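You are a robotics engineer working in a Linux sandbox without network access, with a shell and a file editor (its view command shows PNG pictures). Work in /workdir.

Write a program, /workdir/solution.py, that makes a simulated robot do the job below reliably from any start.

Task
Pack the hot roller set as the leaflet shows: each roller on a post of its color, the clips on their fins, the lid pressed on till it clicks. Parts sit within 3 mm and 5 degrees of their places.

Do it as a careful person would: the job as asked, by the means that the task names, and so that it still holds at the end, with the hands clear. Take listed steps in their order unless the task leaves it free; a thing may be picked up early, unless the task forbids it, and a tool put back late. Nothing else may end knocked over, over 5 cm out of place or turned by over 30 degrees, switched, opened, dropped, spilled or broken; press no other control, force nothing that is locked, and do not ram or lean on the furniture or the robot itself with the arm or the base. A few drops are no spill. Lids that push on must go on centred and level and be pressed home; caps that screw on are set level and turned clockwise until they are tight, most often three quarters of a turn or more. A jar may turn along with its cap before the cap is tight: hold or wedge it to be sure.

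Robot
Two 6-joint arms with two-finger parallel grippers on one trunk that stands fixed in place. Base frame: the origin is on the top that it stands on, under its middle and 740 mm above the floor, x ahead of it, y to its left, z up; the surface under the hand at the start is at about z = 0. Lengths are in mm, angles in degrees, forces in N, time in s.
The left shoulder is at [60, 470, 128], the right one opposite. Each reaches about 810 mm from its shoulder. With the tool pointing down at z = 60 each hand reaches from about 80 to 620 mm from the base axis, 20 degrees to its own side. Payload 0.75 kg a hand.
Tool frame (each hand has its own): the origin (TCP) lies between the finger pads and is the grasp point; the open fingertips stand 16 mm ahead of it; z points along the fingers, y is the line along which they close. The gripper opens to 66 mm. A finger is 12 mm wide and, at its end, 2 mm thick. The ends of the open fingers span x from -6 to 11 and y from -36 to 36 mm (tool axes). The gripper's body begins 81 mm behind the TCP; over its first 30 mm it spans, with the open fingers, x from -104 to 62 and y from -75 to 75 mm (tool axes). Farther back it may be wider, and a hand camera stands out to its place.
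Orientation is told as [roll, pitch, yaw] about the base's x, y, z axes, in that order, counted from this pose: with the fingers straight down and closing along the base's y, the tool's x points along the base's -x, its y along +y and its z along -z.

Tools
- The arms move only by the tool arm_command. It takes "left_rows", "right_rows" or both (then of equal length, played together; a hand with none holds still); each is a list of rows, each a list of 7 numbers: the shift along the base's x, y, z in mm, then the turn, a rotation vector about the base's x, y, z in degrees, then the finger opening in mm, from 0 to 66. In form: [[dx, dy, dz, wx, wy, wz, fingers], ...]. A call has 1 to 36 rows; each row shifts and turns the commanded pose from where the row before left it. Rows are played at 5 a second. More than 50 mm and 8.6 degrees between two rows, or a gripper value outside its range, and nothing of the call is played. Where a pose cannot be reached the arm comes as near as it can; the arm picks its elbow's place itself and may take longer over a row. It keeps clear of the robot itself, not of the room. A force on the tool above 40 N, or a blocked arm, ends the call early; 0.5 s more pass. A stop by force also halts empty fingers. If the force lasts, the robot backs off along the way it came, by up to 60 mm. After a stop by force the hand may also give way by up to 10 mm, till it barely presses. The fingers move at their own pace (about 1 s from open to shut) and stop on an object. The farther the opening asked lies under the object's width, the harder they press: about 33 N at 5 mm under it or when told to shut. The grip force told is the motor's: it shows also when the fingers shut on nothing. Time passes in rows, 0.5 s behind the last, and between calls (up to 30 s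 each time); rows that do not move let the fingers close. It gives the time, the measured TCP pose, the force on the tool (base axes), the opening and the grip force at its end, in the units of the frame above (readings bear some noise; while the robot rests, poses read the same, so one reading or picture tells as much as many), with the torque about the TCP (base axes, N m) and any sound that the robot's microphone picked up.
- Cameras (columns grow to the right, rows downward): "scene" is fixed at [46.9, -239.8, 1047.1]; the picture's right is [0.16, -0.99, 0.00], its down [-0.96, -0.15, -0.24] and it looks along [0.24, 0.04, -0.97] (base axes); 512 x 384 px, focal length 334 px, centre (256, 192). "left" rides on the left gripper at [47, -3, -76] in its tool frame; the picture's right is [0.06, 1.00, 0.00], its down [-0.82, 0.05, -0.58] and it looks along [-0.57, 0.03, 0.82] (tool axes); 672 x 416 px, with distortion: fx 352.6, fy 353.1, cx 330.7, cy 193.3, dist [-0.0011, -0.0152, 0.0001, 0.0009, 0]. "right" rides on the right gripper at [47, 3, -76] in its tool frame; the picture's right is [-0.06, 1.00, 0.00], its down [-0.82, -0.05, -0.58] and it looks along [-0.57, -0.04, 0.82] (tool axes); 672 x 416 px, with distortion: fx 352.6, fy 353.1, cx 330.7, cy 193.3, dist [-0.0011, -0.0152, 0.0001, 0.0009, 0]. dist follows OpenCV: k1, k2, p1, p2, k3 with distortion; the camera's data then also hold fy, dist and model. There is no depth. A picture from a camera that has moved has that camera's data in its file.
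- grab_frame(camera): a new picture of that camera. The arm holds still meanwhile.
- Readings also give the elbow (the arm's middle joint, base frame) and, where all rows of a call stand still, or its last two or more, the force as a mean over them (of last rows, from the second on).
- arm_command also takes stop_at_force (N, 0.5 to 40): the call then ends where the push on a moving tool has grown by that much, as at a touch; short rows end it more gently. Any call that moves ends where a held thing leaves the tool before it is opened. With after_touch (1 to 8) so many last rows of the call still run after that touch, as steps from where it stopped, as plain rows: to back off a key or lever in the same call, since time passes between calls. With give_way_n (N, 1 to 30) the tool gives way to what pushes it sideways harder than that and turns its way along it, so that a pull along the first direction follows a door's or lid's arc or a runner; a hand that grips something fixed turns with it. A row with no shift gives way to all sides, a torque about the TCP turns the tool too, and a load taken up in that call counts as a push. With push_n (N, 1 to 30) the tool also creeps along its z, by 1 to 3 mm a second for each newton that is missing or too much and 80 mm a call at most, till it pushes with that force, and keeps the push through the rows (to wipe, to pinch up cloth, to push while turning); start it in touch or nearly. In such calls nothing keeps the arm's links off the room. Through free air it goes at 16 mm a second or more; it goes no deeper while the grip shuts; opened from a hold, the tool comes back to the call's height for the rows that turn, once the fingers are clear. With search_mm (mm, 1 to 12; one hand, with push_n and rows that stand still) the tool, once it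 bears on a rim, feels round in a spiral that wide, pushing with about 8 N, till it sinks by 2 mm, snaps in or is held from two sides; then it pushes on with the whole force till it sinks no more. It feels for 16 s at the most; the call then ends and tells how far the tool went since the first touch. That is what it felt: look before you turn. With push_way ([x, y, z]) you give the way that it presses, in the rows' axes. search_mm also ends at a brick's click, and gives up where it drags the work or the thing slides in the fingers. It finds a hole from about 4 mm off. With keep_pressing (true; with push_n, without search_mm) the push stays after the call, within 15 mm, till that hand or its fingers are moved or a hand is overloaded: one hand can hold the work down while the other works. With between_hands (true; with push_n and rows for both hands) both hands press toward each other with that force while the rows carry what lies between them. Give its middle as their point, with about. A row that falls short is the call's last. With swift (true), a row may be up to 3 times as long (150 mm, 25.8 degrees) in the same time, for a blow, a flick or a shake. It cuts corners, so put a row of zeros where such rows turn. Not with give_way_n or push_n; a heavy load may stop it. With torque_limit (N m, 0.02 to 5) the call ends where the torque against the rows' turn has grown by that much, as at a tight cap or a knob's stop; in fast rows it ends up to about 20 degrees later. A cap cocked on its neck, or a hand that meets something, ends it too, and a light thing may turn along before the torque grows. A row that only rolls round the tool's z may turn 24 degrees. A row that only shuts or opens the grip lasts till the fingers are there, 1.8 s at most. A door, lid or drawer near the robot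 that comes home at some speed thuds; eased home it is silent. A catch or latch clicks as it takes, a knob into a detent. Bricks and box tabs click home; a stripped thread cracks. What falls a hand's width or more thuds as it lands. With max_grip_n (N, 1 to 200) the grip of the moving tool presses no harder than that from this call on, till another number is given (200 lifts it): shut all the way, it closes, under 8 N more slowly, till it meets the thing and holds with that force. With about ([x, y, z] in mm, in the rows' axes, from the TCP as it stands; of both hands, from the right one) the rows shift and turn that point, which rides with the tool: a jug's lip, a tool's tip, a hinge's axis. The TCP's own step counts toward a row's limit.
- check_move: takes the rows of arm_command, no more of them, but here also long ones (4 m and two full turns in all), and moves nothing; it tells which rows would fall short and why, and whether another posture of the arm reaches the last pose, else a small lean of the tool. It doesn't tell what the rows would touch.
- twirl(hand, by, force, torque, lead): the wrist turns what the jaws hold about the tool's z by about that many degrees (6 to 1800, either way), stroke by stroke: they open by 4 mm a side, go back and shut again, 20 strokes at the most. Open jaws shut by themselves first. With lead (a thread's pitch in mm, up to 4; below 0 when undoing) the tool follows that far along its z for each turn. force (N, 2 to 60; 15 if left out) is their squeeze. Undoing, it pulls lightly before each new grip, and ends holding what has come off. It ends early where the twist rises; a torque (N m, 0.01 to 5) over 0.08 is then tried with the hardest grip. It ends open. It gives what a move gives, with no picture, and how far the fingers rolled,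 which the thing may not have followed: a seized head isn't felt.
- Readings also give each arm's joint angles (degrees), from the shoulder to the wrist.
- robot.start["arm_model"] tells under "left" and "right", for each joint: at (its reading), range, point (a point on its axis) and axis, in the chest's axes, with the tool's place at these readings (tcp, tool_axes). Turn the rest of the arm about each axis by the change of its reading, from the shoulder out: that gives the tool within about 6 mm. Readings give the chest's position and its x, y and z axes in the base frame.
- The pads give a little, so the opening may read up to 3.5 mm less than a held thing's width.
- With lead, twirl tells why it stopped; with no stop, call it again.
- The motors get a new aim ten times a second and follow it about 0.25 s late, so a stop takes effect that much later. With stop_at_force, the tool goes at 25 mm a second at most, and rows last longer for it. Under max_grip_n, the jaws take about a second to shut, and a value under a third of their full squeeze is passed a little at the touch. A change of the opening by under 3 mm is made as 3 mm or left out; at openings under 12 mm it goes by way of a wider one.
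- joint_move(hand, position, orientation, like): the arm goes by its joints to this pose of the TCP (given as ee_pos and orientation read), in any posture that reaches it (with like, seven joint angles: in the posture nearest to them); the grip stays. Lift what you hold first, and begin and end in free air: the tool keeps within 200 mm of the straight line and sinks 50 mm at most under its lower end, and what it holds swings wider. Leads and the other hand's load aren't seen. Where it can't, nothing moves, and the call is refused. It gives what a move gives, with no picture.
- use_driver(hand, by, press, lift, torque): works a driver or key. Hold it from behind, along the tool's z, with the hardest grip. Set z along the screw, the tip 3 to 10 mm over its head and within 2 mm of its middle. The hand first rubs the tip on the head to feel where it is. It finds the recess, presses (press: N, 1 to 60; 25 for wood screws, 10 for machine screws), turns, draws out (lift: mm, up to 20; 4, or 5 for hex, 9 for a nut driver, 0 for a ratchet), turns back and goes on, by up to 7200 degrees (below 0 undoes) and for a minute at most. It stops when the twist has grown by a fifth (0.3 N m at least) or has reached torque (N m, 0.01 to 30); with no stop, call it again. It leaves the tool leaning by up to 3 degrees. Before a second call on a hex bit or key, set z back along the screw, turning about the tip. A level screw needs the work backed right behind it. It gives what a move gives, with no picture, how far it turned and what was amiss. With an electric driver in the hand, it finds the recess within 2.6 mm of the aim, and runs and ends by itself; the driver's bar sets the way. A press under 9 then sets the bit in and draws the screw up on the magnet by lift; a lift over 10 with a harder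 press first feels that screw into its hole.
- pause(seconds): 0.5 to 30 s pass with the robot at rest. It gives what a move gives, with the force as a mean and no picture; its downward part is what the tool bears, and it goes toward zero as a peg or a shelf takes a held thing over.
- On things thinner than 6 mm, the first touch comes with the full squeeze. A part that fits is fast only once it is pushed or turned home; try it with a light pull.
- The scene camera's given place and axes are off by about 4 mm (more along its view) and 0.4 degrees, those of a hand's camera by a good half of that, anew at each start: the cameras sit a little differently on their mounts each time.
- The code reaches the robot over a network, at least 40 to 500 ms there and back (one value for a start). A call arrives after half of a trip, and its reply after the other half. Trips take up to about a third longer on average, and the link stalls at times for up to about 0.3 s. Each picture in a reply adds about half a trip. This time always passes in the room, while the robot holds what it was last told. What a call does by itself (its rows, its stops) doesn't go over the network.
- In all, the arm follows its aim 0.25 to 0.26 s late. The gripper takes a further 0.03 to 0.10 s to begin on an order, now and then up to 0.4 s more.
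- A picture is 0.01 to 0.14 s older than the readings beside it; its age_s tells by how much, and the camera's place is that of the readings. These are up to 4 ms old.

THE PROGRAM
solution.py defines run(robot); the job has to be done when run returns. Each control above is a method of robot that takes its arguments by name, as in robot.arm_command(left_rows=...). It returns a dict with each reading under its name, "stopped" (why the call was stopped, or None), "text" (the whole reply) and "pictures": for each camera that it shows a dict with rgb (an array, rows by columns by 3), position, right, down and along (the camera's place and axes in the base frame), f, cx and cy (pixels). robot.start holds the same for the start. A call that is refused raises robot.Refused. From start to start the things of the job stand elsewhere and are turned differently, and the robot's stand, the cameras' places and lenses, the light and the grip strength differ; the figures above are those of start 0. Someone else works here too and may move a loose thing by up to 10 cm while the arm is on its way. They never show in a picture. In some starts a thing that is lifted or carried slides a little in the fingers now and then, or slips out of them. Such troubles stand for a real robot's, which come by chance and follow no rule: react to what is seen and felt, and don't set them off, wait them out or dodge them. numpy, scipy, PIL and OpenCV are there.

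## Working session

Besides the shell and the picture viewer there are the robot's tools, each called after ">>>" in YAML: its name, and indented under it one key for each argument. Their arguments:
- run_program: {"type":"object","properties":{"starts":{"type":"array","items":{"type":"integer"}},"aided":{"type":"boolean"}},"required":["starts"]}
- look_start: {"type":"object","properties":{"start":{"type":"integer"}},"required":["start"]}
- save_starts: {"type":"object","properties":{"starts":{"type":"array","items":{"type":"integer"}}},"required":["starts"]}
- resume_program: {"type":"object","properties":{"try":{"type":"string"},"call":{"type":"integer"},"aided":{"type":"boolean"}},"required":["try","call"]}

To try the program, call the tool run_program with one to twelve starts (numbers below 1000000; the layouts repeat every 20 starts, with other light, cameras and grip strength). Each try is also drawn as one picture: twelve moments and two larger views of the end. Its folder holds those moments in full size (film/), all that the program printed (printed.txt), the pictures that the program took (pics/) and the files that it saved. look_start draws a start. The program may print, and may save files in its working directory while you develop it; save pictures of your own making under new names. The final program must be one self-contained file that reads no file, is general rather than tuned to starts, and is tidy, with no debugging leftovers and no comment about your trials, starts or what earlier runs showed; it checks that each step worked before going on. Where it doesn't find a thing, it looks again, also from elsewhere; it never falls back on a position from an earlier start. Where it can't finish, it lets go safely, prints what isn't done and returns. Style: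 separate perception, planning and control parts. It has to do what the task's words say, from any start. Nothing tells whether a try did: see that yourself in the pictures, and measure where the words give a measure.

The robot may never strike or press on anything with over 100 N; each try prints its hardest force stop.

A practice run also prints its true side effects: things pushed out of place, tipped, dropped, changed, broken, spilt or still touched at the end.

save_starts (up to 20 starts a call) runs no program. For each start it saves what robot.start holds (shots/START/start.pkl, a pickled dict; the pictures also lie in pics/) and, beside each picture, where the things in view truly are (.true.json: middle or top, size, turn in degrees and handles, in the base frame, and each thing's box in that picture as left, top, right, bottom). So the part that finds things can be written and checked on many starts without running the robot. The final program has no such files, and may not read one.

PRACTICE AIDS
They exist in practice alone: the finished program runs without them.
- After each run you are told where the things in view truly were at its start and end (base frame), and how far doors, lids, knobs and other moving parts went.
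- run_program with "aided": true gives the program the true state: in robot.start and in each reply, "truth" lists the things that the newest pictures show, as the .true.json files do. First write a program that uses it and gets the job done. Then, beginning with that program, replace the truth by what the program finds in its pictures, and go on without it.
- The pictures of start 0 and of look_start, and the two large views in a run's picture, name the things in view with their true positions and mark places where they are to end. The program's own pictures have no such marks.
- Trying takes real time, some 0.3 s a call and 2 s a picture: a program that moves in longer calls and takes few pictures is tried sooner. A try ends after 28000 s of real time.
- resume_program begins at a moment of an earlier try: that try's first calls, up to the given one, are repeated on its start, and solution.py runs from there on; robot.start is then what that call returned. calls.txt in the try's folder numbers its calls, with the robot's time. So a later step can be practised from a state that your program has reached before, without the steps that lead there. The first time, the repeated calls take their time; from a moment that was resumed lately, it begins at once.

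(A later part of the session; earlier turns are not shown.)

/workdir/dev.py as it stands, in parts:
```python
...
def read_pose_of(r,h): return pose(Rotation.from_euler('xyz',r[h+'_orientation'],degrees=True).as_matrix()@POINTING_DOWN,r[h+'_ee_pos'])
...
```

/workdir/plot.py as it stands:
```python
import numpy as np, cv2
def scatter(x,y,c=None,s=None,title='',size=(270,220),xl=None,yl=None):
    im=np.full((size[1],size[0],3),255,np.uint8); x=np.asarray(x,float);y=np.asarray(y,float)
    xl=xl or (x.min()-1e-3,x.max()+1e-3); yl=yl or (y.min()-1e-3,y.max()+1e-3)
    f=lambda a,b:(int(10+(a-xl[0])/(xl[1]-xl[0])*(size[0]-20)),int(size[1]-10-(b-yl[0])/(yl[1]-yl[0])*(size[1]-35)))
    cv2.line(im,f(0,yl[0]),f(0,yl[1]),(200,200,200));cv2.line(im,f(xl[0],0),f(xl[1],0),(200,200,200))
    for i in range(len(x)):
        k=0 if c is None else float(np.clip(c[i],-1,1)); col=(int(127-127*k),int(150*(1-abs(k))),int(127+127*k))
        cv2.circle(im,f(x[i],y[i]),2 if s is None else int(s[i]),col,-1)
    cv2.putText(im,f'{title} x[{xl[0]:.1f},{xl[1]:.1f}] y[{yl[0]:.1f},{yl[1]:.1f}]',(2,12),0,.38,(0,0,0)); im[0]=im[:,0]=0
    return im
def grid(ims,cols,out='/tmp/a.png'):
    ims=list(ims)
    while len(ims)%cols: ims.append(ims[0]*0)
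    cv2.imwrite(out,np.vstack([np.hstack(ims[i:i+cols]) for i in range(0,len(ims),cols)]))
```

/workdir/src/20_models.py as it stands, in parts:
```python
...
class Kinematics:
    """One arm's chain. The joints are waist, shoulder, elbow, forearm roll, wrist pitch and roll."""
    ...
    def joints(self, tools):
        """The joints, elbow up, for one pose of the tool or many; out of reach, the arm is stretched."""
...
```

```bash
cd /workdir && ls runs/012_start130/pics | head -20; ls runs/012_start130/pics | wc -l; cat runs/012_start130/printed.txt | tail -n +22; echo; echo ---120; cat runs/012_start120/printed.txt; echo; echo ---129; cat runs/012_start129/printed.txt; ls shots; python3 - <<'E'
import pickle,numpy as np
for n in range(20):
    try: s=pickle.load(open(f'shots/{n}/start.pkl','rb'))
    except Exception as e: print(n,e); continue
    print(n,[ (s[h+'_ee_pos'],np.round(s[h+'_joint angles']).astype(int).tolist()) for h in('left','right')])
E
```

```text
000_left.json
000_left.png
000_right.json
000_right.png
000_scene.json
000_scene.png
005_left.json
005_left.png
007_left.json
007_left.png
009_left.json
009_left.png
011_left.json
011_left.png
014_left.json
014_left.png
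016_left.json
016_left.png
018_left.json
018_left.png
230

---120
teal roller 2: the teal roller is no longer where it was
pink roller 3: the pink roller is no longer where it was
pink roller 3 caught 45.9
pink roller 3 caught 48.0
pink roller 3 caught 48.7
pink roller 3 caught 50.5
pink roller 3 caught 48.4
pink roller 3 caught 49.7
pink roller 3: the pink roller does not go home
pink roller 3: the fingers missed the pink roller
pink roller 3: the fingers missed the pink roller
pink roller 3: the fingers missed the pink roller
pink roller 3: the fingers missed the pink roller
pink roller 3: the fingers missed the pink roller
pink roller 3: the fingers missed the pink roller
pink roller 3: the fingers missed the pink roller
pink roller 3: the fingers missed the pink roller
pink roller 3: the fingers missed the pink roller
clip 3: the clip is no longer where it was
clip 3: the clip is no longer where it was
clip 3: the clip is no longer where it was
clip 3: the clip is no longer where it was

---129
teal roller 1 caught 47.6
teal roller 2: the teal roller is no longer where it was
doubt ['clip 1']
doubt ['clip 2']
doubt ['clip 2']
doubt ['clip 2']
clip 2: the clip does not sit right
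clip 3: the clip is no longer where it was
clip 3: the clip cannot be taken as it lies
clip 3: the clip cannot be taken as it lies
clip 3: the clip cannot be taken as it lies
clip 3: the clip is no longer where it was
clip 3: the fingers missed the clip
0
1
10
11
12
13
14
15
16
17
18
19
2
3
4
5
6
7
8
9
0 [([290.0, 13.2, 234.2], [63, 39, 0, 29, 0, 113, 63]), ([271.1, -367.3, 343.9], [26, -19, 0, 87, 0, 112, 26])]
1 [([352.4, 40.5, 234.3], [56, 47, 0, 15, 0, 119, 56]), ([355.1, -221.2, 236.7], [40, 6, 0, 81, 0, 94, 40])]
2 [([342.2, 93.1, 235.5], [53, 25, 0, 54, 0, 102, 53]), ([359.5, -214.6, 236.1], [40, 7, 0, 79, 0, 94, 40])]
3 [([348.3, 66.7, 234.7], [54, 32, 0, 41, 0, 107, 54]), ([385.7, -274.2, 236.5], [31, 4, 0, 83, 0, 93, 31])]
4 [([347.0, 73.1, 234.7], [54, 30, 0, 45, 0, 106, 54]), ([301.3, -186.6, 283.6], [50, 4, 0, 74, 0, 102, 49])]
5 [([349.1, 61.8, 234.7], [55, 34, 0, 38, 0, 109, 55]), ([367.6, -326.5, 284.1], [25, -2, 0, 82, 0, 101, 25])]
6 [([396.2, 471.2, 232.3], [0, -4, 0, 94, 0, 91, 0]), ([355.2, -332.8, 236.8], [25, -6, 0, 95, 0, 92, 25])]
7 [([285.9, 49.0, 270.3], [62, 30, 0, 38, 0, 113, 62]), ([367.3, -345.5, 237.3], [22, -5, 0, 94, 0, 92, 22])]
8 [([358.8, 215.9, 236.7], [40, 7, 0, 80, 0, 94, 40]), ([336.8, -111.8, 269.5], [52, 22, 0, 52, 0, 107, 52])]
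9 [([395.7, 469.9, 204.3], [0, -4, 0, 99, 0, 85, 0]), ([244.8, -339.4, 363.6], [35, -19, 0, 83, 0, 116, 35])]
10 [([288.6, 30.2, 235.0], [62, 32, 0, 41, 0, 107, 62]), ([355.8, -220.2, 236.5], [40, 6, 0, 81, 0, 94, 40])]
11 [([276.9, 89.2, 285.6], [60, 20, 0, 52, 0, 109, 60]), ([291.4, -201.8, 280.6], [49, 0, 0, 80, 0, 101, 49])]
12 [([396.3, 469.9, 295.0], [0, -3, 0, 80, 0, 103, 0]), ([389.6, -447.0, 299.5], [4, -4, 0, 81, 0, 104, 4])]
13 [([283.0, 66.1, 282.6], [61, 26, 0, 42, 0, 112, 61]), ([343.8, -238.3, 267.1], [39, 2, 0, 80, 0, 98, 39])]
14 [([327.8, 135.1, 236.0], [51, 14, 0, 69, 0, 97, 51]), ([358.5, -215.6, 236.3], [40, 7, 0, 80, 0, 94, 40])]
15 [([396.7, 470.4, 282.1], [0, -3, 0, 83, 0, 100, 0]), ([306.2, -323.9, 286.9], [31, -13, 0, 92, 0, 101, 30])]
16 [([282.1, 69.1, 275.5], [61, 24, 0, 46, 0, 110, 61]), ([323.9, -264.8, 237.6], [38, -4, 0, 93, 0, 92, 38])]
17 [([344.2, 85.2, 262.0], [54, 29, 0, 41, 0, 111, 54]), ([315.5, -161.8, 236.7], [50, 8, 0, 78, 0, 94, 50])]
18 [([396.6, 470.5, 282.2], [0, -3, 0, 83, 0, 100, 0]), ([358.5, -481.3, 287.4], [-2, -10, 0, 90, 0, 101, -2])]
19 [([349.5, 59.6, 234.4], [55, 35, 0, 37, 0, 109, 55]), ([332.4, -254.3, 237.5], [38, -2, 0, 90, 0, 92, 38])]
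```

```bash
cd /workdir && python3 - <<'E'
import json,glob
for f in sorted(glob.glob('runs/012_start130/pics/*_left.json'))[:14]:
    d=json.load(open(f)); print(f[-13:],{k:d[k] for k in ('position','along')})
E
ls shots/; ls shots/130 2>/dev/null; grep -l "out of reach" /tmp/t_* ; python3 - <<'E'
import pickle,glob
for f in sorted(glob.glob('/workdir/runs/012_*/log.pkl')):
    st,log=pickle.load(open(f,'rb'))
    n=[(k,r['text']) for k,(nm,a,r) in enumerate(log) if 'reach' in r.get('text','')]
    print(f,len(log),len(n),[k for k,_ in n])
    if n and '121' in f or '131' in f and n: print(n[0][1][:700])
E
```

```text
000_left.json {'position': [310.4, 29.1, 288.1], 'along': [0.5462, 0.0724, -0.8345]}
005_left.json {'position': [304.4, 124.7, 405.0], 'along': [0.468, -0.5415, -0.6984]}
007_left.json {'position': [291.1, 111.3, 402.7], 'along': [0.514, -0.5018, -0.6957]}
009_left.json {'position': [292.1, 104.2, 392.6], 'along': [0.4946, -0.4971, -0.7129]}
011_left.json {'position': [293.9, 103.6, 390.0], 'along': [0.4782, -0.5035, -0.7196]}
014_left.json {'position': [296.8, 99.8, 382.8], 'along': [0.4678, -0.4944, -0.7327]}
016_left.json {'position': [295.7, 101.4, 385.4], 'along': [0.4696, -0.4978, -0.7292]}
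018_left.json {'position': [317.6, 95.6, 361.6], 'along': [0.3482, -0.5868, -0.7311]}
047_left.json {'position': [330.0, 101.5, 353.8], 'along': [0.35, -0.5521, -0.7568]}
049_left.json {'position': [327.1, 108.1, 362.1], 'along': [0.3527, -0.5427, -0.7623]}
051_left.json {'position': [330.0, 111.9, 364.4], 'along': [0.3564, -0.5454, -0.7587]}
053_left.json {'position': [330.0, 112.1, 364.8], 'along': [0.3574, -0.5456, -0.758]}
060_left.json {'position': [333.4, 118.1, 369.5], 'along': [0.374, -0.5451, -0.7503]}
097_left.json {'position': [341.4, 134.2, 382.4], 'along': [0.4237, -0.536, -0.7302]}
0
1
10
11
12
13
14
15
16
17
18
19
2
3
4
5
6
7
8
9
/workdir/runs/012_start121/log.pkl 397 1 [369]
time: 726.6
left_ee_pos: [296.3, 466.0, 263.7]
left_orientation: [-1.1, 0.0, 2.2]
left_ft_force: [-0.5, -0.2, 0.1]
left_moment: [0.01, 0.05, -0.01]
left_width: 66.0
left_grasp_force: 0.0
left_joint angles: [0.0, -22.9, 0.0, 106.0, 1.1, 96.8, 2.4]
left_elbow: [-2.0, 470.0, 428.1]
right_ee_pos: [532.2, -417.9, 104.5]
right_orientation: [6.8, -11.1, -177.0]
right_ft_force: [-5.3, -1.5, -0.8]
right_moment: [-0.01, -0.09, 0.0]
right_width: 26.7
right_grasp_force: 0.2
right_joint angles: [8.7, 34.3, 0.0, 64.0, -5.7, 93.4, -174.8]
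right_elbow: [276.2, -437.0, 341.8]
right hand out of reach, approached as far as the arm can: row 17 (row 17: joint 6 at its end (1 is at the shoulder); short by 1.0 mm 
/workdir/runs/012_start122/log.pkl 465 0 []
/workdir/runs/012_start123/log.pkl 377 0 []
/workdir/runs/012_start124/log.pkl 406 1 [307]
/workdir/runs/012_start125/log.pkl 397 0 []
/workdir/runs/012_start126/log.pkl 377 0 []
/workdir/runs/012_start127/log.pkl 477 0 []
/workdir/runs/012_start128/log.pkl 454 1 [75]
/workdir/runs/012_start131/log.pkl 492 1 [352]
time: 630.6
left_ee_pos: [296.6, 479.2, 258.8]
left_orientation: [3.0, 0.4, -1.6]
left_ft_force: [-0.9, 1.0, 0.0]
left_moment: [0.02, 0.01, 0.0]
left_width: 66.0
left_grasp_force: 0.0
left_joint angles: [0.3, -22.7, 0.0, 106.8, -3.0, 96.2, -1.7]
left_elbow: [-1.1, 470.0, 427.8]
right_ee_pos: [295.5, 59.2, 193.0]
right_orientation: [-0.1, -22.5, 0.8]
right_ft_force: [-0.3, -0.9, -0.8]
right_moment: [0.1, -0.04, 0.01]
right_width: 17.9
right_grasp_force: 33.0
right_joint angles: [73.3, 53.6, 0.0, 13.1, -22.3, 105.2, 65.0]
right_elbow: [140.0, -205.0, 258.0]
right hand out of reach, approached as far as the arm can: row 2 (row 2: the arm is stretched; short by 24.0 mm and 2.0 degrees)
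right joi
```

>>> save_starts:
  starts: [130,120,129]

```text
shots/130: start.pkl, pics/000_scene.true.json, pics/000_right.true.json, pics/000_left.true.json
shots/120: start.pkl, pics/000_scene.true.json, pics/000_right.true.json, pics/000_left.true.json
shots/129: start.pkl, pics/000_scene.true.json, pics/000_right.true.json, pics/000_left.true.json
```

```bash
cd /workdir && python3 - <<'E'
import pickle,glob
exec(open('dev.py').read())
st,log=pickle.load(open('runs/012_start131/log.pkl','rb'))
print(log[352][2]['text'][-900:]); print(log[352][2].keys()); print(np.array(log[352][1]['right_rows']).round(1))
s=pickle.load(open('shots/130/start.pkl','rb'))
print(s['text'][:900])
K=Kinematics(s['arm_model']['left'],np.array(s['chest position']))
T=read_pose_of(s,'left'); print(K.joints(T))
print(s['arm_model']['left'])
E
```

```text
time: 630.6
left_ee_pos: [296.6, 479.2, 258.8]
left_orientation: [3.0, 0.4, -1.6]
left_ft_force: [-0.9, 1.0, 0.0]
left_moment: [0.02, 0.01, 0.0]
left_width: 66.0
left_grasp_force: 0.0
left_joint angles: [0.3, -22.7, 0.0, 106.8, -3.0, 96.2, -1.7]
left_elbow: [-1.1, 470.0, 427.8]
right_ee_pos: [295.5, 59.2, 193.0]
right_orientation: [-0.1, -22.5, 0.8]
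right_ft_force: [-0.3, -0.9, -0.8]
right_moment: [0.1, -0.04, 0.01]
right_width: 17.9
right_grasp_force: 33.0
right_joint angles: [73.3, 53.6, 0.0, 13.1, -22.3, 105.2, 65.0]
right_elbow: [140.0, -205.0, 258.0]
right hand out of reach, approached as far as the arm can: row 2 (row 2: the arm is stretched; short by 24.0 mm and 2.0 degrees)
right joints allow a turn about the tool's z of: [110.0, -240.0]
chest position: [0.1, 0.0, 128.0]
chest axes: [[1.0, 0.0, 0.0], [0.0, 1.0, 0.0], [0.0, 0.0, 1.0]]
dict_keys(['stopped', 'text', 'time', 'left_ee_pos', 'left_orientation', 'left_ft_force', 'left_moment', 'left_width', 'left_grasp_force', 'left_joint angles', 'left_elbow', 'right_ee_pos', 'right_orientation', 'right_ft_force', 'right_moment', 'right_width', 'right_grasp_force', 'right_joint angles', 'right_elbow', 'right hand out of reach, approached as far as the arm can', "right joints allow a turn about the tool's z of", 'chest position', 'chest axes', 'pictures'])
[[  6.1  -5.4  10.7  -0.1   0.   -0.    0. ]
 [ 26.5 -12.2  35.4   3.4  -1.1   0.3   0. ]
 [ 34.6 -13.9   4.5   0.2  -0.4   0.    0. ]
 [ 31.4 -17.2  -8.1  -0.6  -0.    0.2   0. ]
 [ 19.9 -13.1  -1.2   0.1  -0.2   0.    0. ]
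 [  9.7  -7.1   0.3   0.1  -0.1  -0.    0. ]]
time: 0.0
left_ee_pos: [354.5, 35.6, 210.6]
left_orientation: [2.7, 1.8, 0.0]
left_ft_force: [0.1, 0.5, -0.4]
left_moment: [0.06, 0.03, 0.01]
left_width: 66.0
left_grasp_force: 0.1
left_joint angles: [55.9, 51.3, 0.0, 10.7, 0.0, 121.3, 55.7]
left_elbow: [211.7, 244.9, 269.0]
right_ee_pos: [297.2, -192.6, 276.8]
right_orientation: [-0.5, 0.4, 0.0]
right_ft_force: [0.4, 0.8, -0.5]
right_moment: [0.02, -0.05, 0.02]
right_width: 66.0
right_grasp_force: 0.3
right_joint angles: [49.5, 2.3, 0.0, 77.8, 0.0, 100.5, 49.4]
right_elbow: [107.1, -415.0, 425.1]
chest position: [-0.1, 0.2, 128.0]
chest axes: [[1.0, 0.0, 0.0], [0.0, 1.0, 0.0], [0.0, 0.0, 1.0]]
[-55.88  62.26   0.     0.03 120.98 -55.82]
{'at': [55.86, 51.28, 0.0, 10.75, 0.04, 121.28, 55.75], 'range': [[-175.0, 175.0], [-104.0, 70.0], [0.0, 0.0], [2.0, 178.0], [-175.0, 175.0], [-105.0, 126.0], [-175.0, 175.0]], 'point': [[60.0, 470.0, -48.0], [60.0, 470.0, 0.0], [60.0, 470.0, 0.0], [212.3, 245.4, 141.2], [311.4, 99.3, 235.0], [361.0, 26.2, 281.9], [357.5, 31.1, 177.4]], 'axis': [[0.0, 0.0, -1.0], [0.8277, 0.5612, 0.0], [0.0, 0.0, 0.0], [0.8277, 0.5612, 0.0], [-0.4957, 0.731, -0.469], [0.8279, 0.5609, -0.0007], [0.0329, -0.0473, 0.9983]], 'slides': [False, False, False, False, False, False, False], 'tcp': [354.5, 35.6, 82.5], 'tool_axes': [[-0.9995, 0.0007, 0.0322], [0.0023, 0.9989, 0.0473], [-0.0321, 0.0473, -0.9984]]}
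```

```bash
cd /workdir && cat sheet.py; ls runs/012_start120/pics/*.png | sed 's/.*\///; s/.png//' | tr '\n' ' '
```

```text
"""sheet.py RUN cols scale k1 k2 ...: pictures of a try, upright"""
import sys,glob,cv2,numpy as np
from plot import grid
run,cols,scale=sys.argv[1],int(sys.argv[2]),float(sys.argv[3]); ims=[]
for k in sys.argv[4:]:
    f=glob.glob(f'/workdir/runs/{run}/pics/{int(k):03d}_*.png')[0]; im=cv2.resize(cv2.imread(f)[::-1,::-1],None,fx=scale,fy=scale,interpolation=cv2.INTER_AREA)
    cv2.putText(im,f.split('/')[-1][:-4],(4,16),0,.55,(0,255,0),2); ims.append(im)
grid(ims,cols)
000_left 000_right 000_scene 004_left 006_left 009_left 011_left 014_left 016_left 019_left 023_right 025_right 028_right 030_right 033_right 035_right 038_right 040_right 043_right 045_right 049_left 053_right 056_right 058_right 067_right 072_right 083_right 086_right 088_right 091_right 093_right 096_right 103_right 108_right 118_right 120_right 122_right 125_right 127_right 134_right 139_right 148_right 150_right 153_right 155_right 163_right 167_right 178_right 180_right 182_right 185_right 191_right 196_right 204_right 206_right 208_right 210_right 217_right 221_right 229_right 231_right 233_right 235_right 242_right 246_right 255_right 257_right 259_right 261_right 268_right 272_right 280_right 282_right 284_right 286_right 289_right 291_right 297_right 300_right 307_right 309_right 311_right 318_right 322_right 329_right 338_right 345_right 353_right 360_right 368_right 371_right 378_right 380_right 382_right 393_right 395_right 397_right 408_right 410_right 412_right 423_right 425_right 427_right 438_right 440_right 442_right 453_right 455_right 457_right 468_right 470_right 472_right 482_right 485_right 487_right 497_right 499_right 501_right 512_right 514_right 516_right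 522_right 526_right 535_right 537_right 539_right 541_right 547_right 552_right 559_right 561_right 563_right 565_right 567_right 569_right 571_right 574_right 576_right 578_right 580_right 582_right 584_right 586_right 588_right 590_right 596_right 
```

```bash
cd /workdir && python3 sheet.py 012_start120 4 0.56 280 282 284 286 289 291 297 300 307 309 311 318 322 329 378 380
```

```text
(no output)
```

View /tmp/a.png

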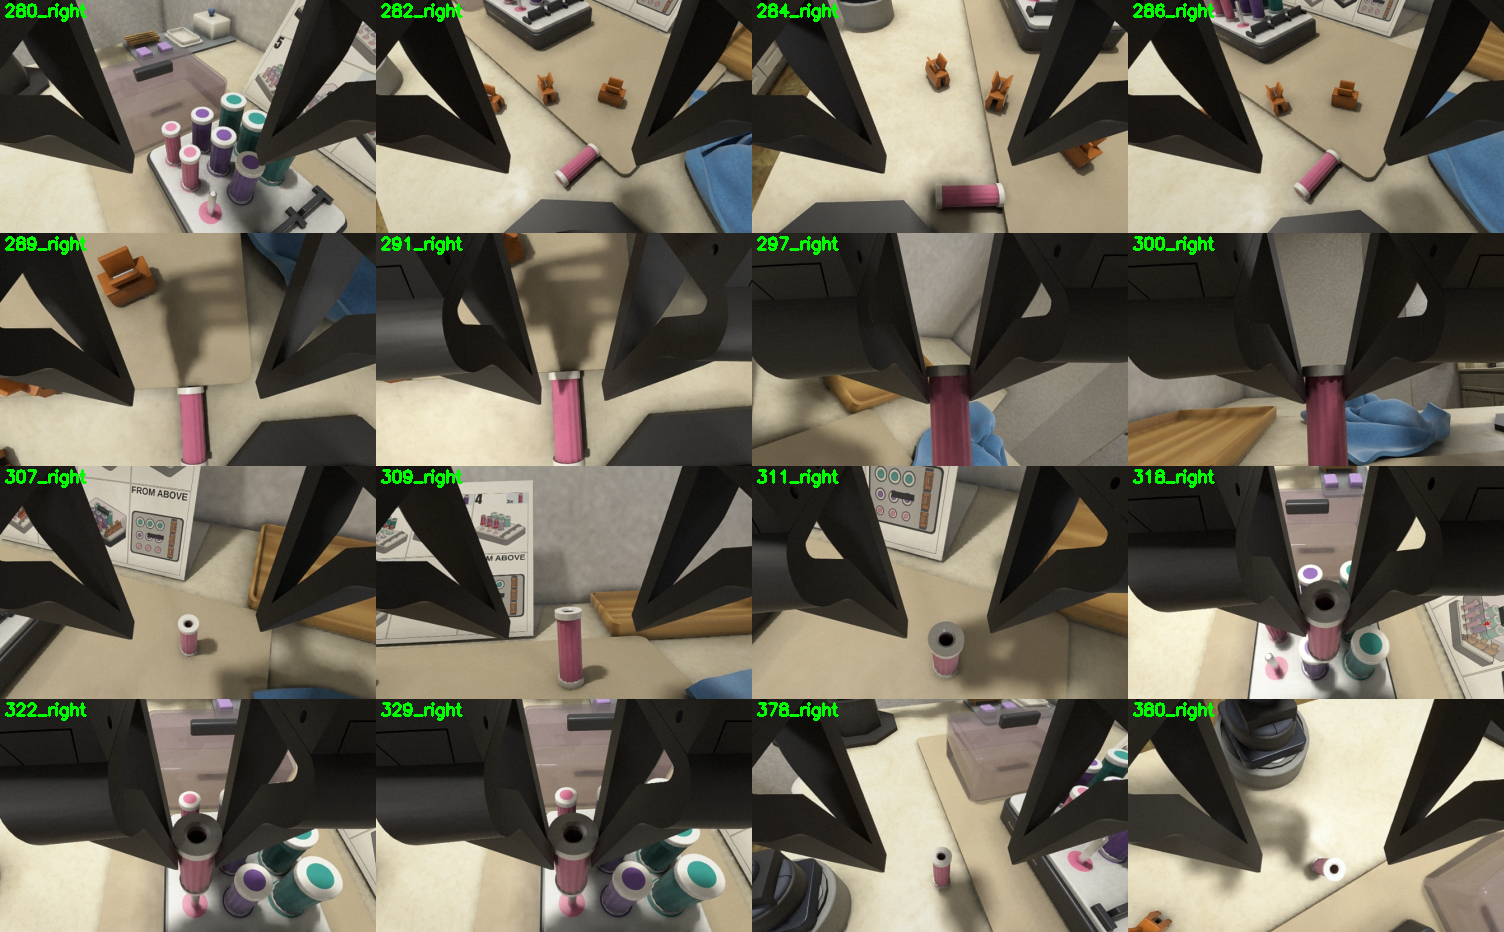

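```bash
cd /workdir && python3 sheet.py 012_start120 3 0.7 371 378 380 382 393 397
```

```text
(no output)
```

View /tmp/a.png

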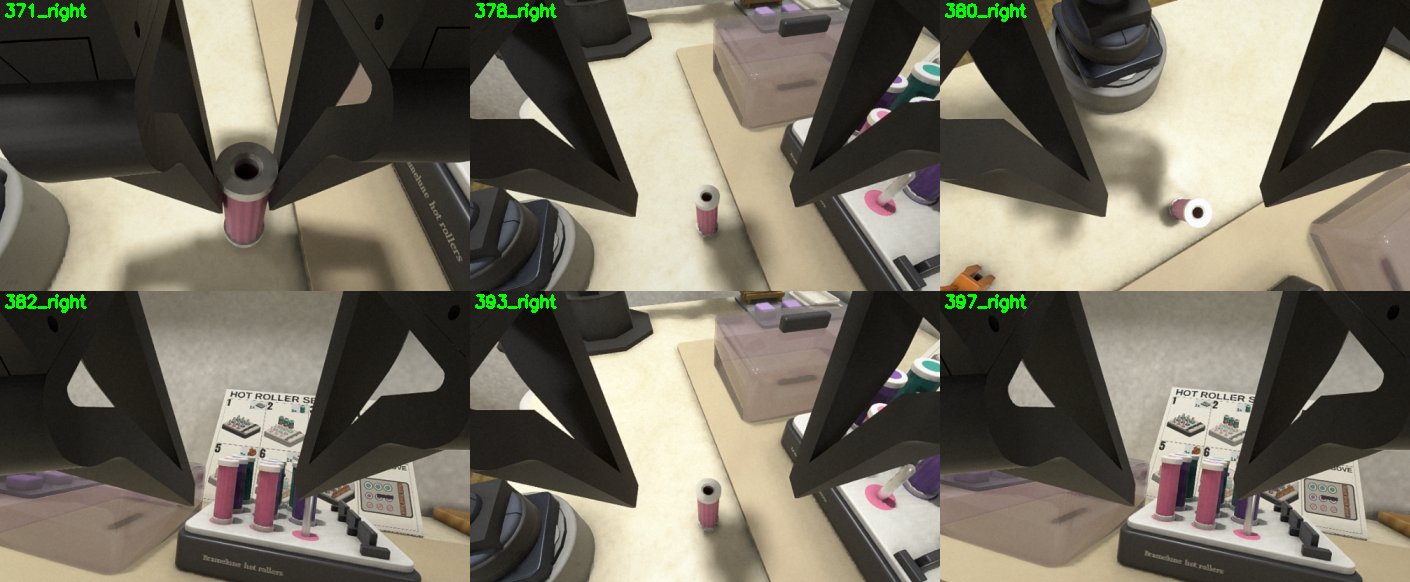

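```bash
cd /workdir && cat > /tmp/p1.py <<'E'
import re,glob
for f in sorted(glob.glob('/tmp/t_012_start*.txt')):
    L=open(f).read().split('\n'); name=None; out=[]; cur=[]
    for l in L:
        m=re.search(r'PLAN (\w+) (.*?) \[.*slot (.*?) cost',l)
        if m:
            if cur: out.append(name+': '+' '.join(cur))
            cur=[]; name=m.group(1)[0]+' '+m.group(3)
        m=re.search(r'seat/feel \d+ .* F \[(.*?)\] w \S+ foot \[(.*?)\] t(\S+)(.*)',l)
        if m:
            z=float(m.group(2).split()[2])-51.4; F=m.group(1).split()[2]
            if z<52: cur.append(f"{z:.0f}{'!' if 'STOP' in m.group(4) else ''}({F})")
    if cur: out.append(name+': '+' '.join(cur))
    print(f[-7:-4]); print('\n'.join('  '+o for o in out if 'clip' in o or o.count('!')>1 and 'lid' not in o))
E
python3 /tmp/p1.py; cat /tmp/c2.py; cat /tmp/a2.py
```

```text
121
  r teal roller 1: 52(0) 52(0) 48!(-1) 17!(-3) 2!(-2)
  r teal roller 2: 4!(-2) 2!(0)
  r clip 1: 44(0) 34(1) 25(1) 24(1) 4!(1)
  r clip 3: 41(2) 34(1) 25(1) 2!(0)
122
  r pink roller 3: 4!(-2) -7!(-1)
  r clip 1: 43(0) 31(1) 32(1) 20(1) 6!(-1) 6!(2) 45(1) 30(-2) 26(0) 21(1) 14!(-1) 3!(0)
  r clip 2: 47(1) 29(1) 25(1) 27(-1) 10!(-1) 3!(-1)
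123
  r teal roller 1: 16!(-3) 3!(-2)
  r clip 1: 39(2) 32(0) 28(0) 3!(0)
  r clip 2: 40(2) 32(1) 29(0) 3!(-2)
  r clip 3: 41(2) 34(2) 25(2) 2!(-1)
124
  r pink roller 3: 51(-1) 4!(-1) 2!(-1)
  r clip 1: 34(2) 29(-1) 27(-1) 2!(0)
  r clip 2: 41(0) 33(0) 27(0) 26(0) 2!(5)
  r clip 3: 43(0) 31(-1) 26(1) 28(0) 5!(0) 4!(1)
125
  r teal roller 1: 47(-2) 17!(-3) 4!(-2) 51(0) 46!(-2) 46(2) 48(1) 46!(0) 1!(-2)
  r clip 1: 38(1) 35(1) 23(1) 4!(-2)
  r clip 2: 37(1) 36(0) 24(-1) 25(-1) 24!(-1) 39(0) 33(0) 27(1) 14!(-1) 5!(0) 38(1) 34(0) 26(2) 21(2) 11!(-2) 11!(-1) 44(1) 33(1) 25(2) 9!(-1) 4!(0)
  r clip 3: 40(2) 32(0) 25(0) 2!(-2)
126
  r teal roller 1: 4!(-2) 5!(-2) 52(1) 19!(-3) 4!(-3) 49(0) 23!(-4) 15!(1) 46(1) 4!(-3) 2!(3)
  r clip 1: 39(1) 37(2) 27(0) 21(2) 3!(-2)
  r clip 2: 42(0) 31(0) 27(1) 24(1) 3!(-3)
  r clip 3: 40(1) 32(1) 26(2) 2!(0)
127
  r purple roller 1: 3!(-3) 1!(3)
  r purple roller 3: 49(1) 5!(-2) 1!(5)
  r pink roller 2: 49(1) 5!(-2) 2!(5)
  r clip 1: 43(2) 34(2) 26(2) 4!(-2)
  r clip 2: 41(2) 31(0) 28(1) 22(1) 5!(-1)
  r clip 3: 43(2) 34(1) 25(1) 24(0) 16!(-2) 7!(0) 38(0) 33(0) 24(0) 15!(-1) 7!(0) 41(2) 34(1) 26(1) 25(2) 15!(-3) 7!(1) 39(1) 34(2) 28(1) 8!(-2) 7!(2) 40(2) 33(2) 25(1) 23(1) 16!(-2) 39(1) 34(1) 27(1) 23(2) 7!(0) 7!(5)
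  r clip 3: 39(1) 35(1) 28(2) 24(1) 3!(-4)
128
  r purple roller 3: 10!(-2) -1!(-1)
  l clip 1: 39(2) 37(0) 24(2) 4!(-2)
  l clip 2: 39(1) 34(0) 24(2) 22(-1) 18!(0) 42(2) 33(2) 27(1) 0!(-1)
  r clip 3: 44(2) 37(-1) 24(-1) 25(0) 5!(0)
131
  r teal roller 3: 5!(-2) 0!(0)
  r pink roller 3: 5!(-1) 1!(-2)
  r clip 1: 45(1) 33(1) 24(0) 23(1) 2!(-1)
  r clip 2: 40(0) 31(-1) 28(2) 23(1) 5!(-1) 2!(1)
  r clip 3: 36(1) 34(1) 24(2) 9!(-2) 6!(1) 43(1) 33(1) 29(1) 21(1) 7!(-1) 6!(-2) 40(0) 33(1) 28(0) 17!(0) 40(1) 31(0) 25(0) 10!(-1) 6!(3) 42(1) 33(2) 28(2) 24(0) 15!(-2) 6!(2) 44(1) 31(1) 25(1) 6!(2) 6!(5)
  r clip 3: 39(1) 32(0) 24(0) 25(-1) 15!(-1) 4!(-1)
exec(open('/workdir/dev.py').read())
S={}; C={}
for s in [121,122,123,124,125,126,127,128,131]:
    V,L,case=pickle.load(open(f'/tmp/d_012_start{s}.pkl','rb'))
    H=[l for l in L if l['where'].endswith('measure_load') and l['name']!='lid']
    for a,b in zip(H[::2],H[1::2]):
        T=V[a['k']]['tool']; sh=shape_named(a['name'])
        da=(a['after']-a['before'])[:3,3]; db=(b['after']-a['before'])[:3,3]; rb=turn_of(inverse(T)@b['after']@inverse(a['before'])@T)[1]
        S.setdefault('clip' if sh is CLIP else 'roller',[]).append((a['share'],b['edges']/max(a['edges'],1),length(da[:2]),da[2],length(db[:2]),db[2],rb))
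        if b['edges']>1.15*a['edges'] or a['share']<.6 or length(da)>3: print(s,a['k'],a['name'][:6],a['where'].split('/')[-2],'%.2f %.2f'%(a['share'],b['share']),'stay',da.round(1),'slid',db.round(1),round(rb,1))
    H=[l for l in L if l['where'].endswith('sits_right')]
    for tri in zip(H[::3],H[1::3],H[2::3]):
        b=max(tri,key=lambda l:l['edges']); d=(b['after']-tri[0]['before'])[:3,3]
        C.setdefault(('clip' if b['name']=='clip' else 'roller','one' if 'insert' in b['where'] else 'all'),[]).append((b['share'],b['edges'],length(d[:2]),d[2],s,b['k']))
for k,v in S.items(): print(k,len(v)); print(np.percentile(np.array(v),[0,5,50,95,100],axis=0).T.round(2).tolist())
for k,v in C.items():
    v=np.array(v); print(k,len(v),np.percentile(v[:,:4],[0,5,25,50,95,100],axis=0).T.round(2).tolist())
    if k[1]=='one': print(v[v[:,0]<.75].round(2).tolist())
exec(open('/workdir/dev.py').read())
rows=[]; ims=[]
for s in [121,122,123,124,125,126,127,128,131]:
    run=f'012_start{s}'; view,L,case,V=load_dump(run)
    SN,cal=pickle.load(open(f'/tmp/s_{run}.pkl','rb')); T=truth_things(s); off=SN[0]['case'][:3,3]*[1,1,0]-[358,{121:-30,122:70,123:-30,124:70,125:20,126:-30,127:-30,128:120,131:70}[s],0]
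    ks=sorted(k for k in V if 'look_over' in V[k]['where'] or 'inspect' in V[k]['where'] or 'pick' in V[k]['where'])
    ks=[k for k in ks if k<48]
    for k in ks:
        v=view(k); C=Thing(CASE,SN[0]['case']); sc=Scene([np.array([60,470,128.]),np.array([60,-470,128.])],C.pose); sc.bench=Thing(BENCH,SN[0]['bench'])
        sc.update([v])
        logs=np.log(v.rgb/np.array(PALETTE['white'],np.float32)+.03); red,blue=logs[...,0]-logs[...,1],logs[...,2]-(logs[...,0]+logs[...,1])/2
        for t in sc.loose:
            u=min([u for u in T if u.shape is t.shape],key=lambda u:length(u.middle+off-t.middle)); d=length(u.middle+off-t.middle)
            p=paint(v,[t],t.shape.colour); whole=paint(v,[t]); c=v.colours[t.shape.colour]; m=p&c&~v.hidden
            px=int(round(v.matrix[0,0]/length(t.middle-v.place)*4))
            ring=grown(whole,2*px)&~grown(whole,px)&~v.hidden&~grown(paint(v,sc.things(but=t),t.shape.colour),3)
            f=fit_outlines([v],[t],sc.things(but=t),(.3,.3,10,5,5,1.5))
            r,b=np.median(red[m]),np.median(blue[m])
            rows.append((t.shape.colour,d,s,k,np.degrees(np.arctan2(b,r)),np.hypot(r,b),c[ring].mean() if ring.any() else 0,f.share,f.edges,m.sum()/max((p&~v.hidden).sum(),1),t.tilt,t.middle))
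pickle.dump(rows,open('/tmp/rows.pkl','wb'))
for col in HUES:
    for name,sel in(('true',lambda d:d<15),('false',lambda d:d>=15)):
        R=np.array([r[4:10] for r in rows if r[0]==col and sel(r[1])],float)
        if len(R): print(col,name,len(R),' | '.join(n+' '+str(np.percentile(R[:,i],[0,5,50,95,100]).round(2)) for i,n in enumerate(['hue','str','ring','share','edges','fill'])).replace('  ',' ').replace('  ',' '))
for r in rows:
    if r[1]>=15 and (r[0]!='orange' or r[6]<.15): print(r[0],round(r[1]),r[2],r[3],np.round(r[4:11],2),r[11].round())
```

```bash
cd /workdir && ls runs/012_start129/pics/*.png | sed 's/.*\///; s/.png//' | tail -62 | tr '\n' ' '
```

```text
215_right 219_right 228_right 230_right 232_right 235_right 241_right 245_right 253_right 255_right 257_right 260_right 266_right 270_right 278_right 280_right 282_right 284_right 287_right 289_right 291_right 293_right 299_right 304_right 312_right 315_right 317_right 319_right 325_right 329_right 338_right 340_right 342_right 345_right 347_right 354_right 359_right 366_right 368_right 370_right 373_right 375_right 377_right 383_right 387_right 396_right 398_right 400_right 402_right 405_right 407_right 409_right 412_right 414_right 416_right 418_right 420_right 423_right 425_right 427_right 436_right 438_right 
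```

```bash
cd /workdir && python3 sheet.py 012_start129 4 0.56 338 345 354 359 366 368 370 373 377 383 387 396 400 405 409 414 418 423 427 438
```

```text
(no output)
```

View /tmp/a.png

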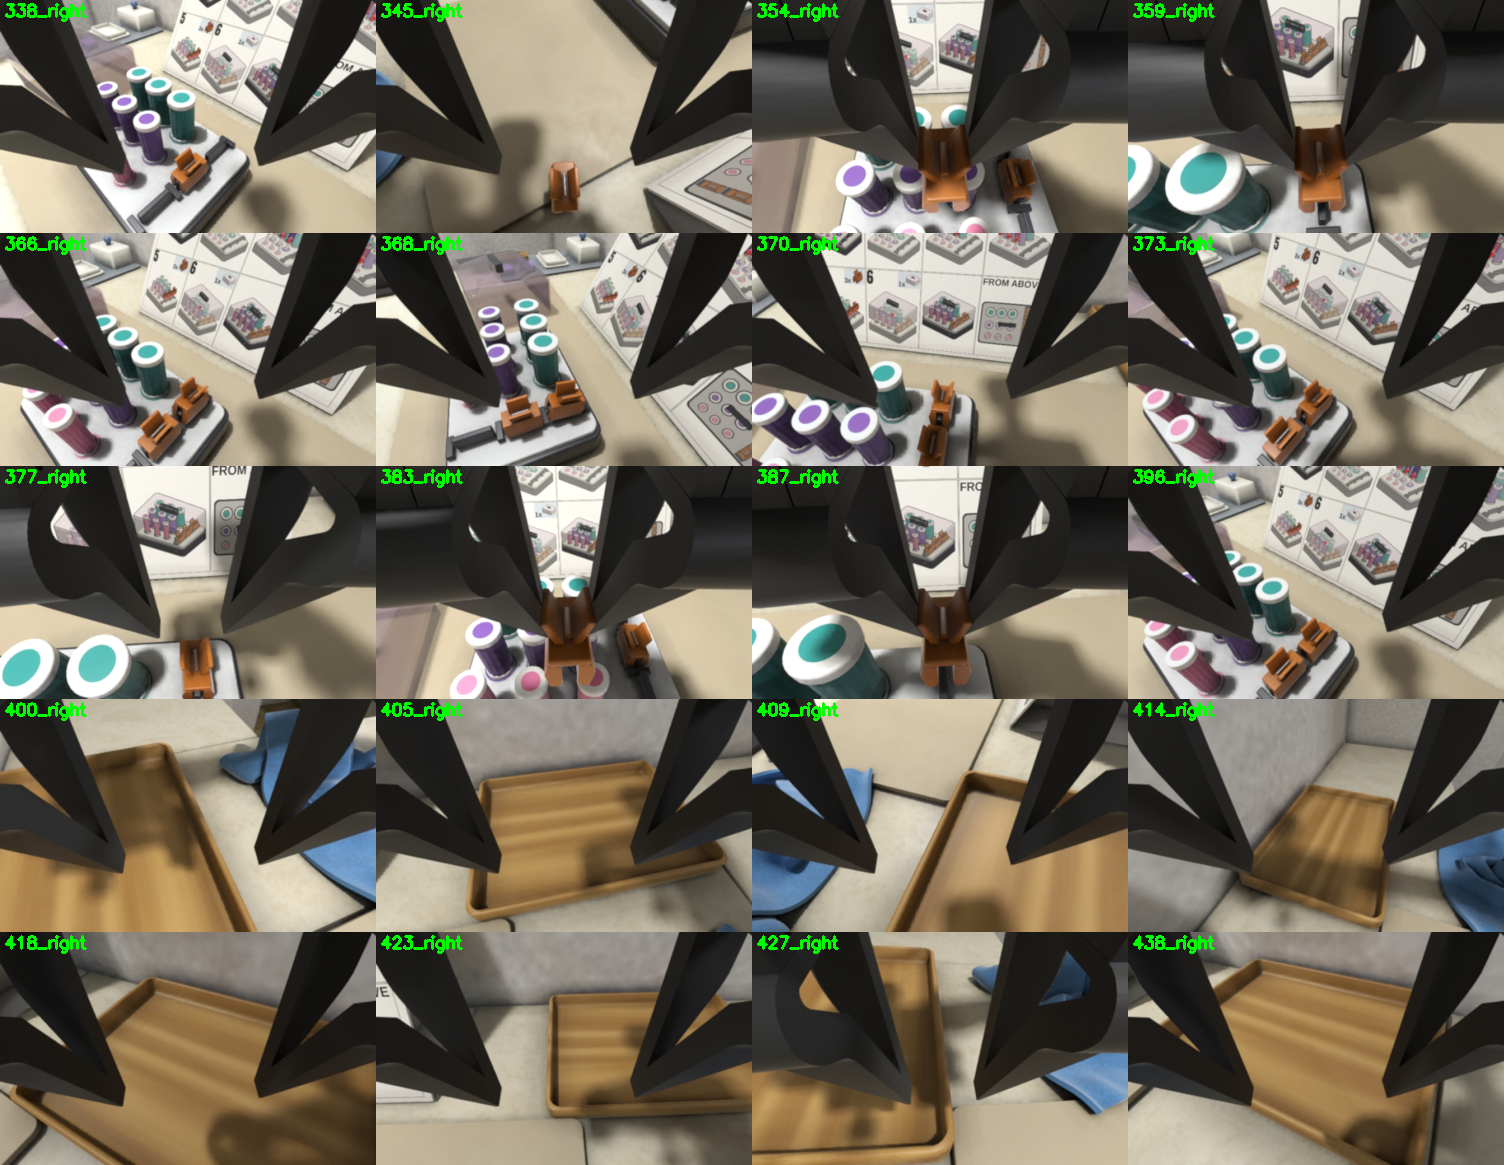

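```bash
cd /workdir && python3 - <<'E'
import pickle,numpy as np
np.set_printoptions(precision=2,suppress=True,linewidth=200)
rows=pickle.load(open('/tmp/rows.pkl','rb'))
for col in ('teal','purple','pink','orange'):
    for name,sel in(('true',lambda d:d<15),('false',lambda d:d>=15)):
        R=np.array([r[4:10] for r in rows if r[0]==col and sel(r[1])],float)
        if len(R): print(col,name,len(R),' | '.join(n+' '+str(np.percentile(R[:,i],[0,5,50,95,100]).round(2)) for i,n in enumerate(['hue','str','ring','share','edges','fill'])).replace('  ',' ').replace('  ',' '))
for r in rows:
    if (r[1]>=15 and r[7]>.5) or (r[1]<15 and r[7]<.7): print(r[0],round(r[1]),r[2],r[3],np.round(r[4:11],2),r[11].round())
E
```

```text
teal true 109 hue [155.28 155.53 161.62 169.44 175.19] | str [0.25 0.27 0.43 0.89 0.97] | ring [0. 0. 0. 0. 0.] | share [0.53 0.77 0.88 0.98 1. ] | edges [ 34. 44.2 92. 199.4 241. ] | fill [0.71 0.77 0.86 0.96 0.99]
teal false 2 hue [157.77 157.84 158.47 159.1 159.17] | str [0.38 0.41 0.61 0.82 0.84] | ring [0. 0. 0.04 0.08 0.09] | share [0.35 0.37 0.58 0.78 0.81] | edges [ 22. 28.6 88. 147.4 154. ] | fill [0.86 0.87 0.91 0.96 0.96]
purple true 73 hue [36.64 42.7 47.5 54.48 61.57] | str [0.25 0.26 0.35 0.45 0.51] | ring [0. 0. 0. 0. 0.11] | share [0.72 0.76 0.88 0.98 1. ] | edges [ 26. 41.2 76. 137.2 156. ] | fill [0.65 0.7 0.77 0.93 0.97]
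purple false 20 hue [46.9 52.16 57.05 60.33 60.77] | str [0.2 0.25 0.28 0.3 0.3 ] | ring [0. 0. 0.19 0.24 0.24] | share [0.14 0.17 0.34 0.57 0.7 ] | edges [12. 12.95 21.5 28.05 29. ] | fill [0.81 0.81 0.94 0.96 0.98]
pink true 75 hue [-21.1 -16.61 -12.97 -6.42 -5.59] | str [0.37 0.39 0.52 0.61 0.63] | ring [0. 0. 0. 0. 0.02] | share [0.45 0.86 0.94 1. 1. ] | edges [ 14. 39.8 67. 122.9 144. ] | fill [0.59 0.71 0.79 0.94 0.98]
pink false 1 hue [-3.45 -3.45 -3.45 -3.45 -3.45] | str [0.32 0.32 0.32 0.32 0.32] | ring [0. 0. 0. 0. 0.] | share [0.26 0.26 0.26 0.26 0.26] | edges [10. 10. 10. 10. 10.] | fill [0.81 0.81 0.81 0.81 0.81]
orange true 49 hue [-61.49 -60.99 -59.36 -57.45 -56.73] | str [0.74 0.79 0.9 1. 1.01] | ring [0. 0. 0. 0. 0.08] | share [0.57 0.87 0.99 1. 1. ] | edges [ 12. 23. 46. 91.8 121. ] | fill [0.7 0.72 0.83 0.94 0.98]
orange false 30 hue [-68.43 -68.14 -67.52 -59.62 -58.04] | str [0.62 0.64 0.66 0.84 1.02] | ring [0. 0. 0.25 0.7 0.97] | share [0.11 0.22 0.46 0.99 1. ] | edges [ 4. 8.45 14. 40.15 52. ] | fill [0.74 0.77 0.99 1. 1. ]
orange 205 121 36 [-66.44   0.67   0.     0.86  12.     0.99   0.  ] [ 547. -493.   19.]
orange 127 122 36 [-58.04   0.82   0.     1.    46.     0.79   0.  ] [ 246. -225.   28.]
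orange 318 122 44 [-66.96   0.67   0.     0.65  22.     0.99   0.  ] [ 523. -323.   28.]
orange 308 123 36 [-67.66   0.66   0.03   0.76  13.     0.98   0.  ] [ 536. -508.   19.]
orange 773 123 39 [-68.43   0.64   0.35   0.57  33.     0.76   0.  ] [476. 527.  19.]
orange 265 123 46 [-67.82   0.64   0.08   0.83  25.     0.98   0.  ] [ 541. -453.   19.]
purple 731 124 30 [52.43  0.27  0.    0.51 20.    0.95 90.  ] [506. 537.  14.]
purple 722 125 39 [60.31  0.3   0.    0.7  16.    0.98 90.  ] [485. 476.  14.]
purple 598 126 30 [46.9   0.2   0.    0.57 21.    0.81 90.  ] [422. 451.  14.]
orange 341 126 36 [-67.23   0.66   0.17   0.52  14.     0.99   0.  ] [ 532. -502.   19.]
orange 359 127 36 [-67.45   0.7    0.01   0.77  10.     1.     0.  ] [ 531. -512.   19.]
orange 277 127 42 [-68.16   0.7    0.22   0.62  26.     0.95   0.  ] [ 542. -399.   19.]
orange 3 127 42 [-58.5    0.91   0.     0.57  23.     0.7    0.  ] [ 342. -209.   28.]
orange 408 128 36 [-67.64   0.65   0.42   0.56  10.     0.97   0.  ] [ 580. -249.   19.]
orange 178 128 36 [-58.54   0.86   0.     0.98  52.     0.8    0.  ] [ 247. -212.   28.]
teal 2 128 41 [157.31   0.64   0.     0.53  63.     0.88   0.  ] [ 363. -212.   42.]
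teal 6 128 43 [156.49   0.81   0.     0.68  41.     0.9    0.  ] [ 359. -210.   42.]
pink 11 128 43 [-6.64  0.52  0.01  0.45 14.    0.73  0.  ] [ 490. -103.   42.]
orange 174 128 43 [-60.95   1.02   0.     1.    29.     0.99   0.  ] [ 243. -209.   28.]
teal 39 131 44 [159.17   0.38   0.     0.81 154.     0.96   0.  ] [ 337. -167.   42.]
```

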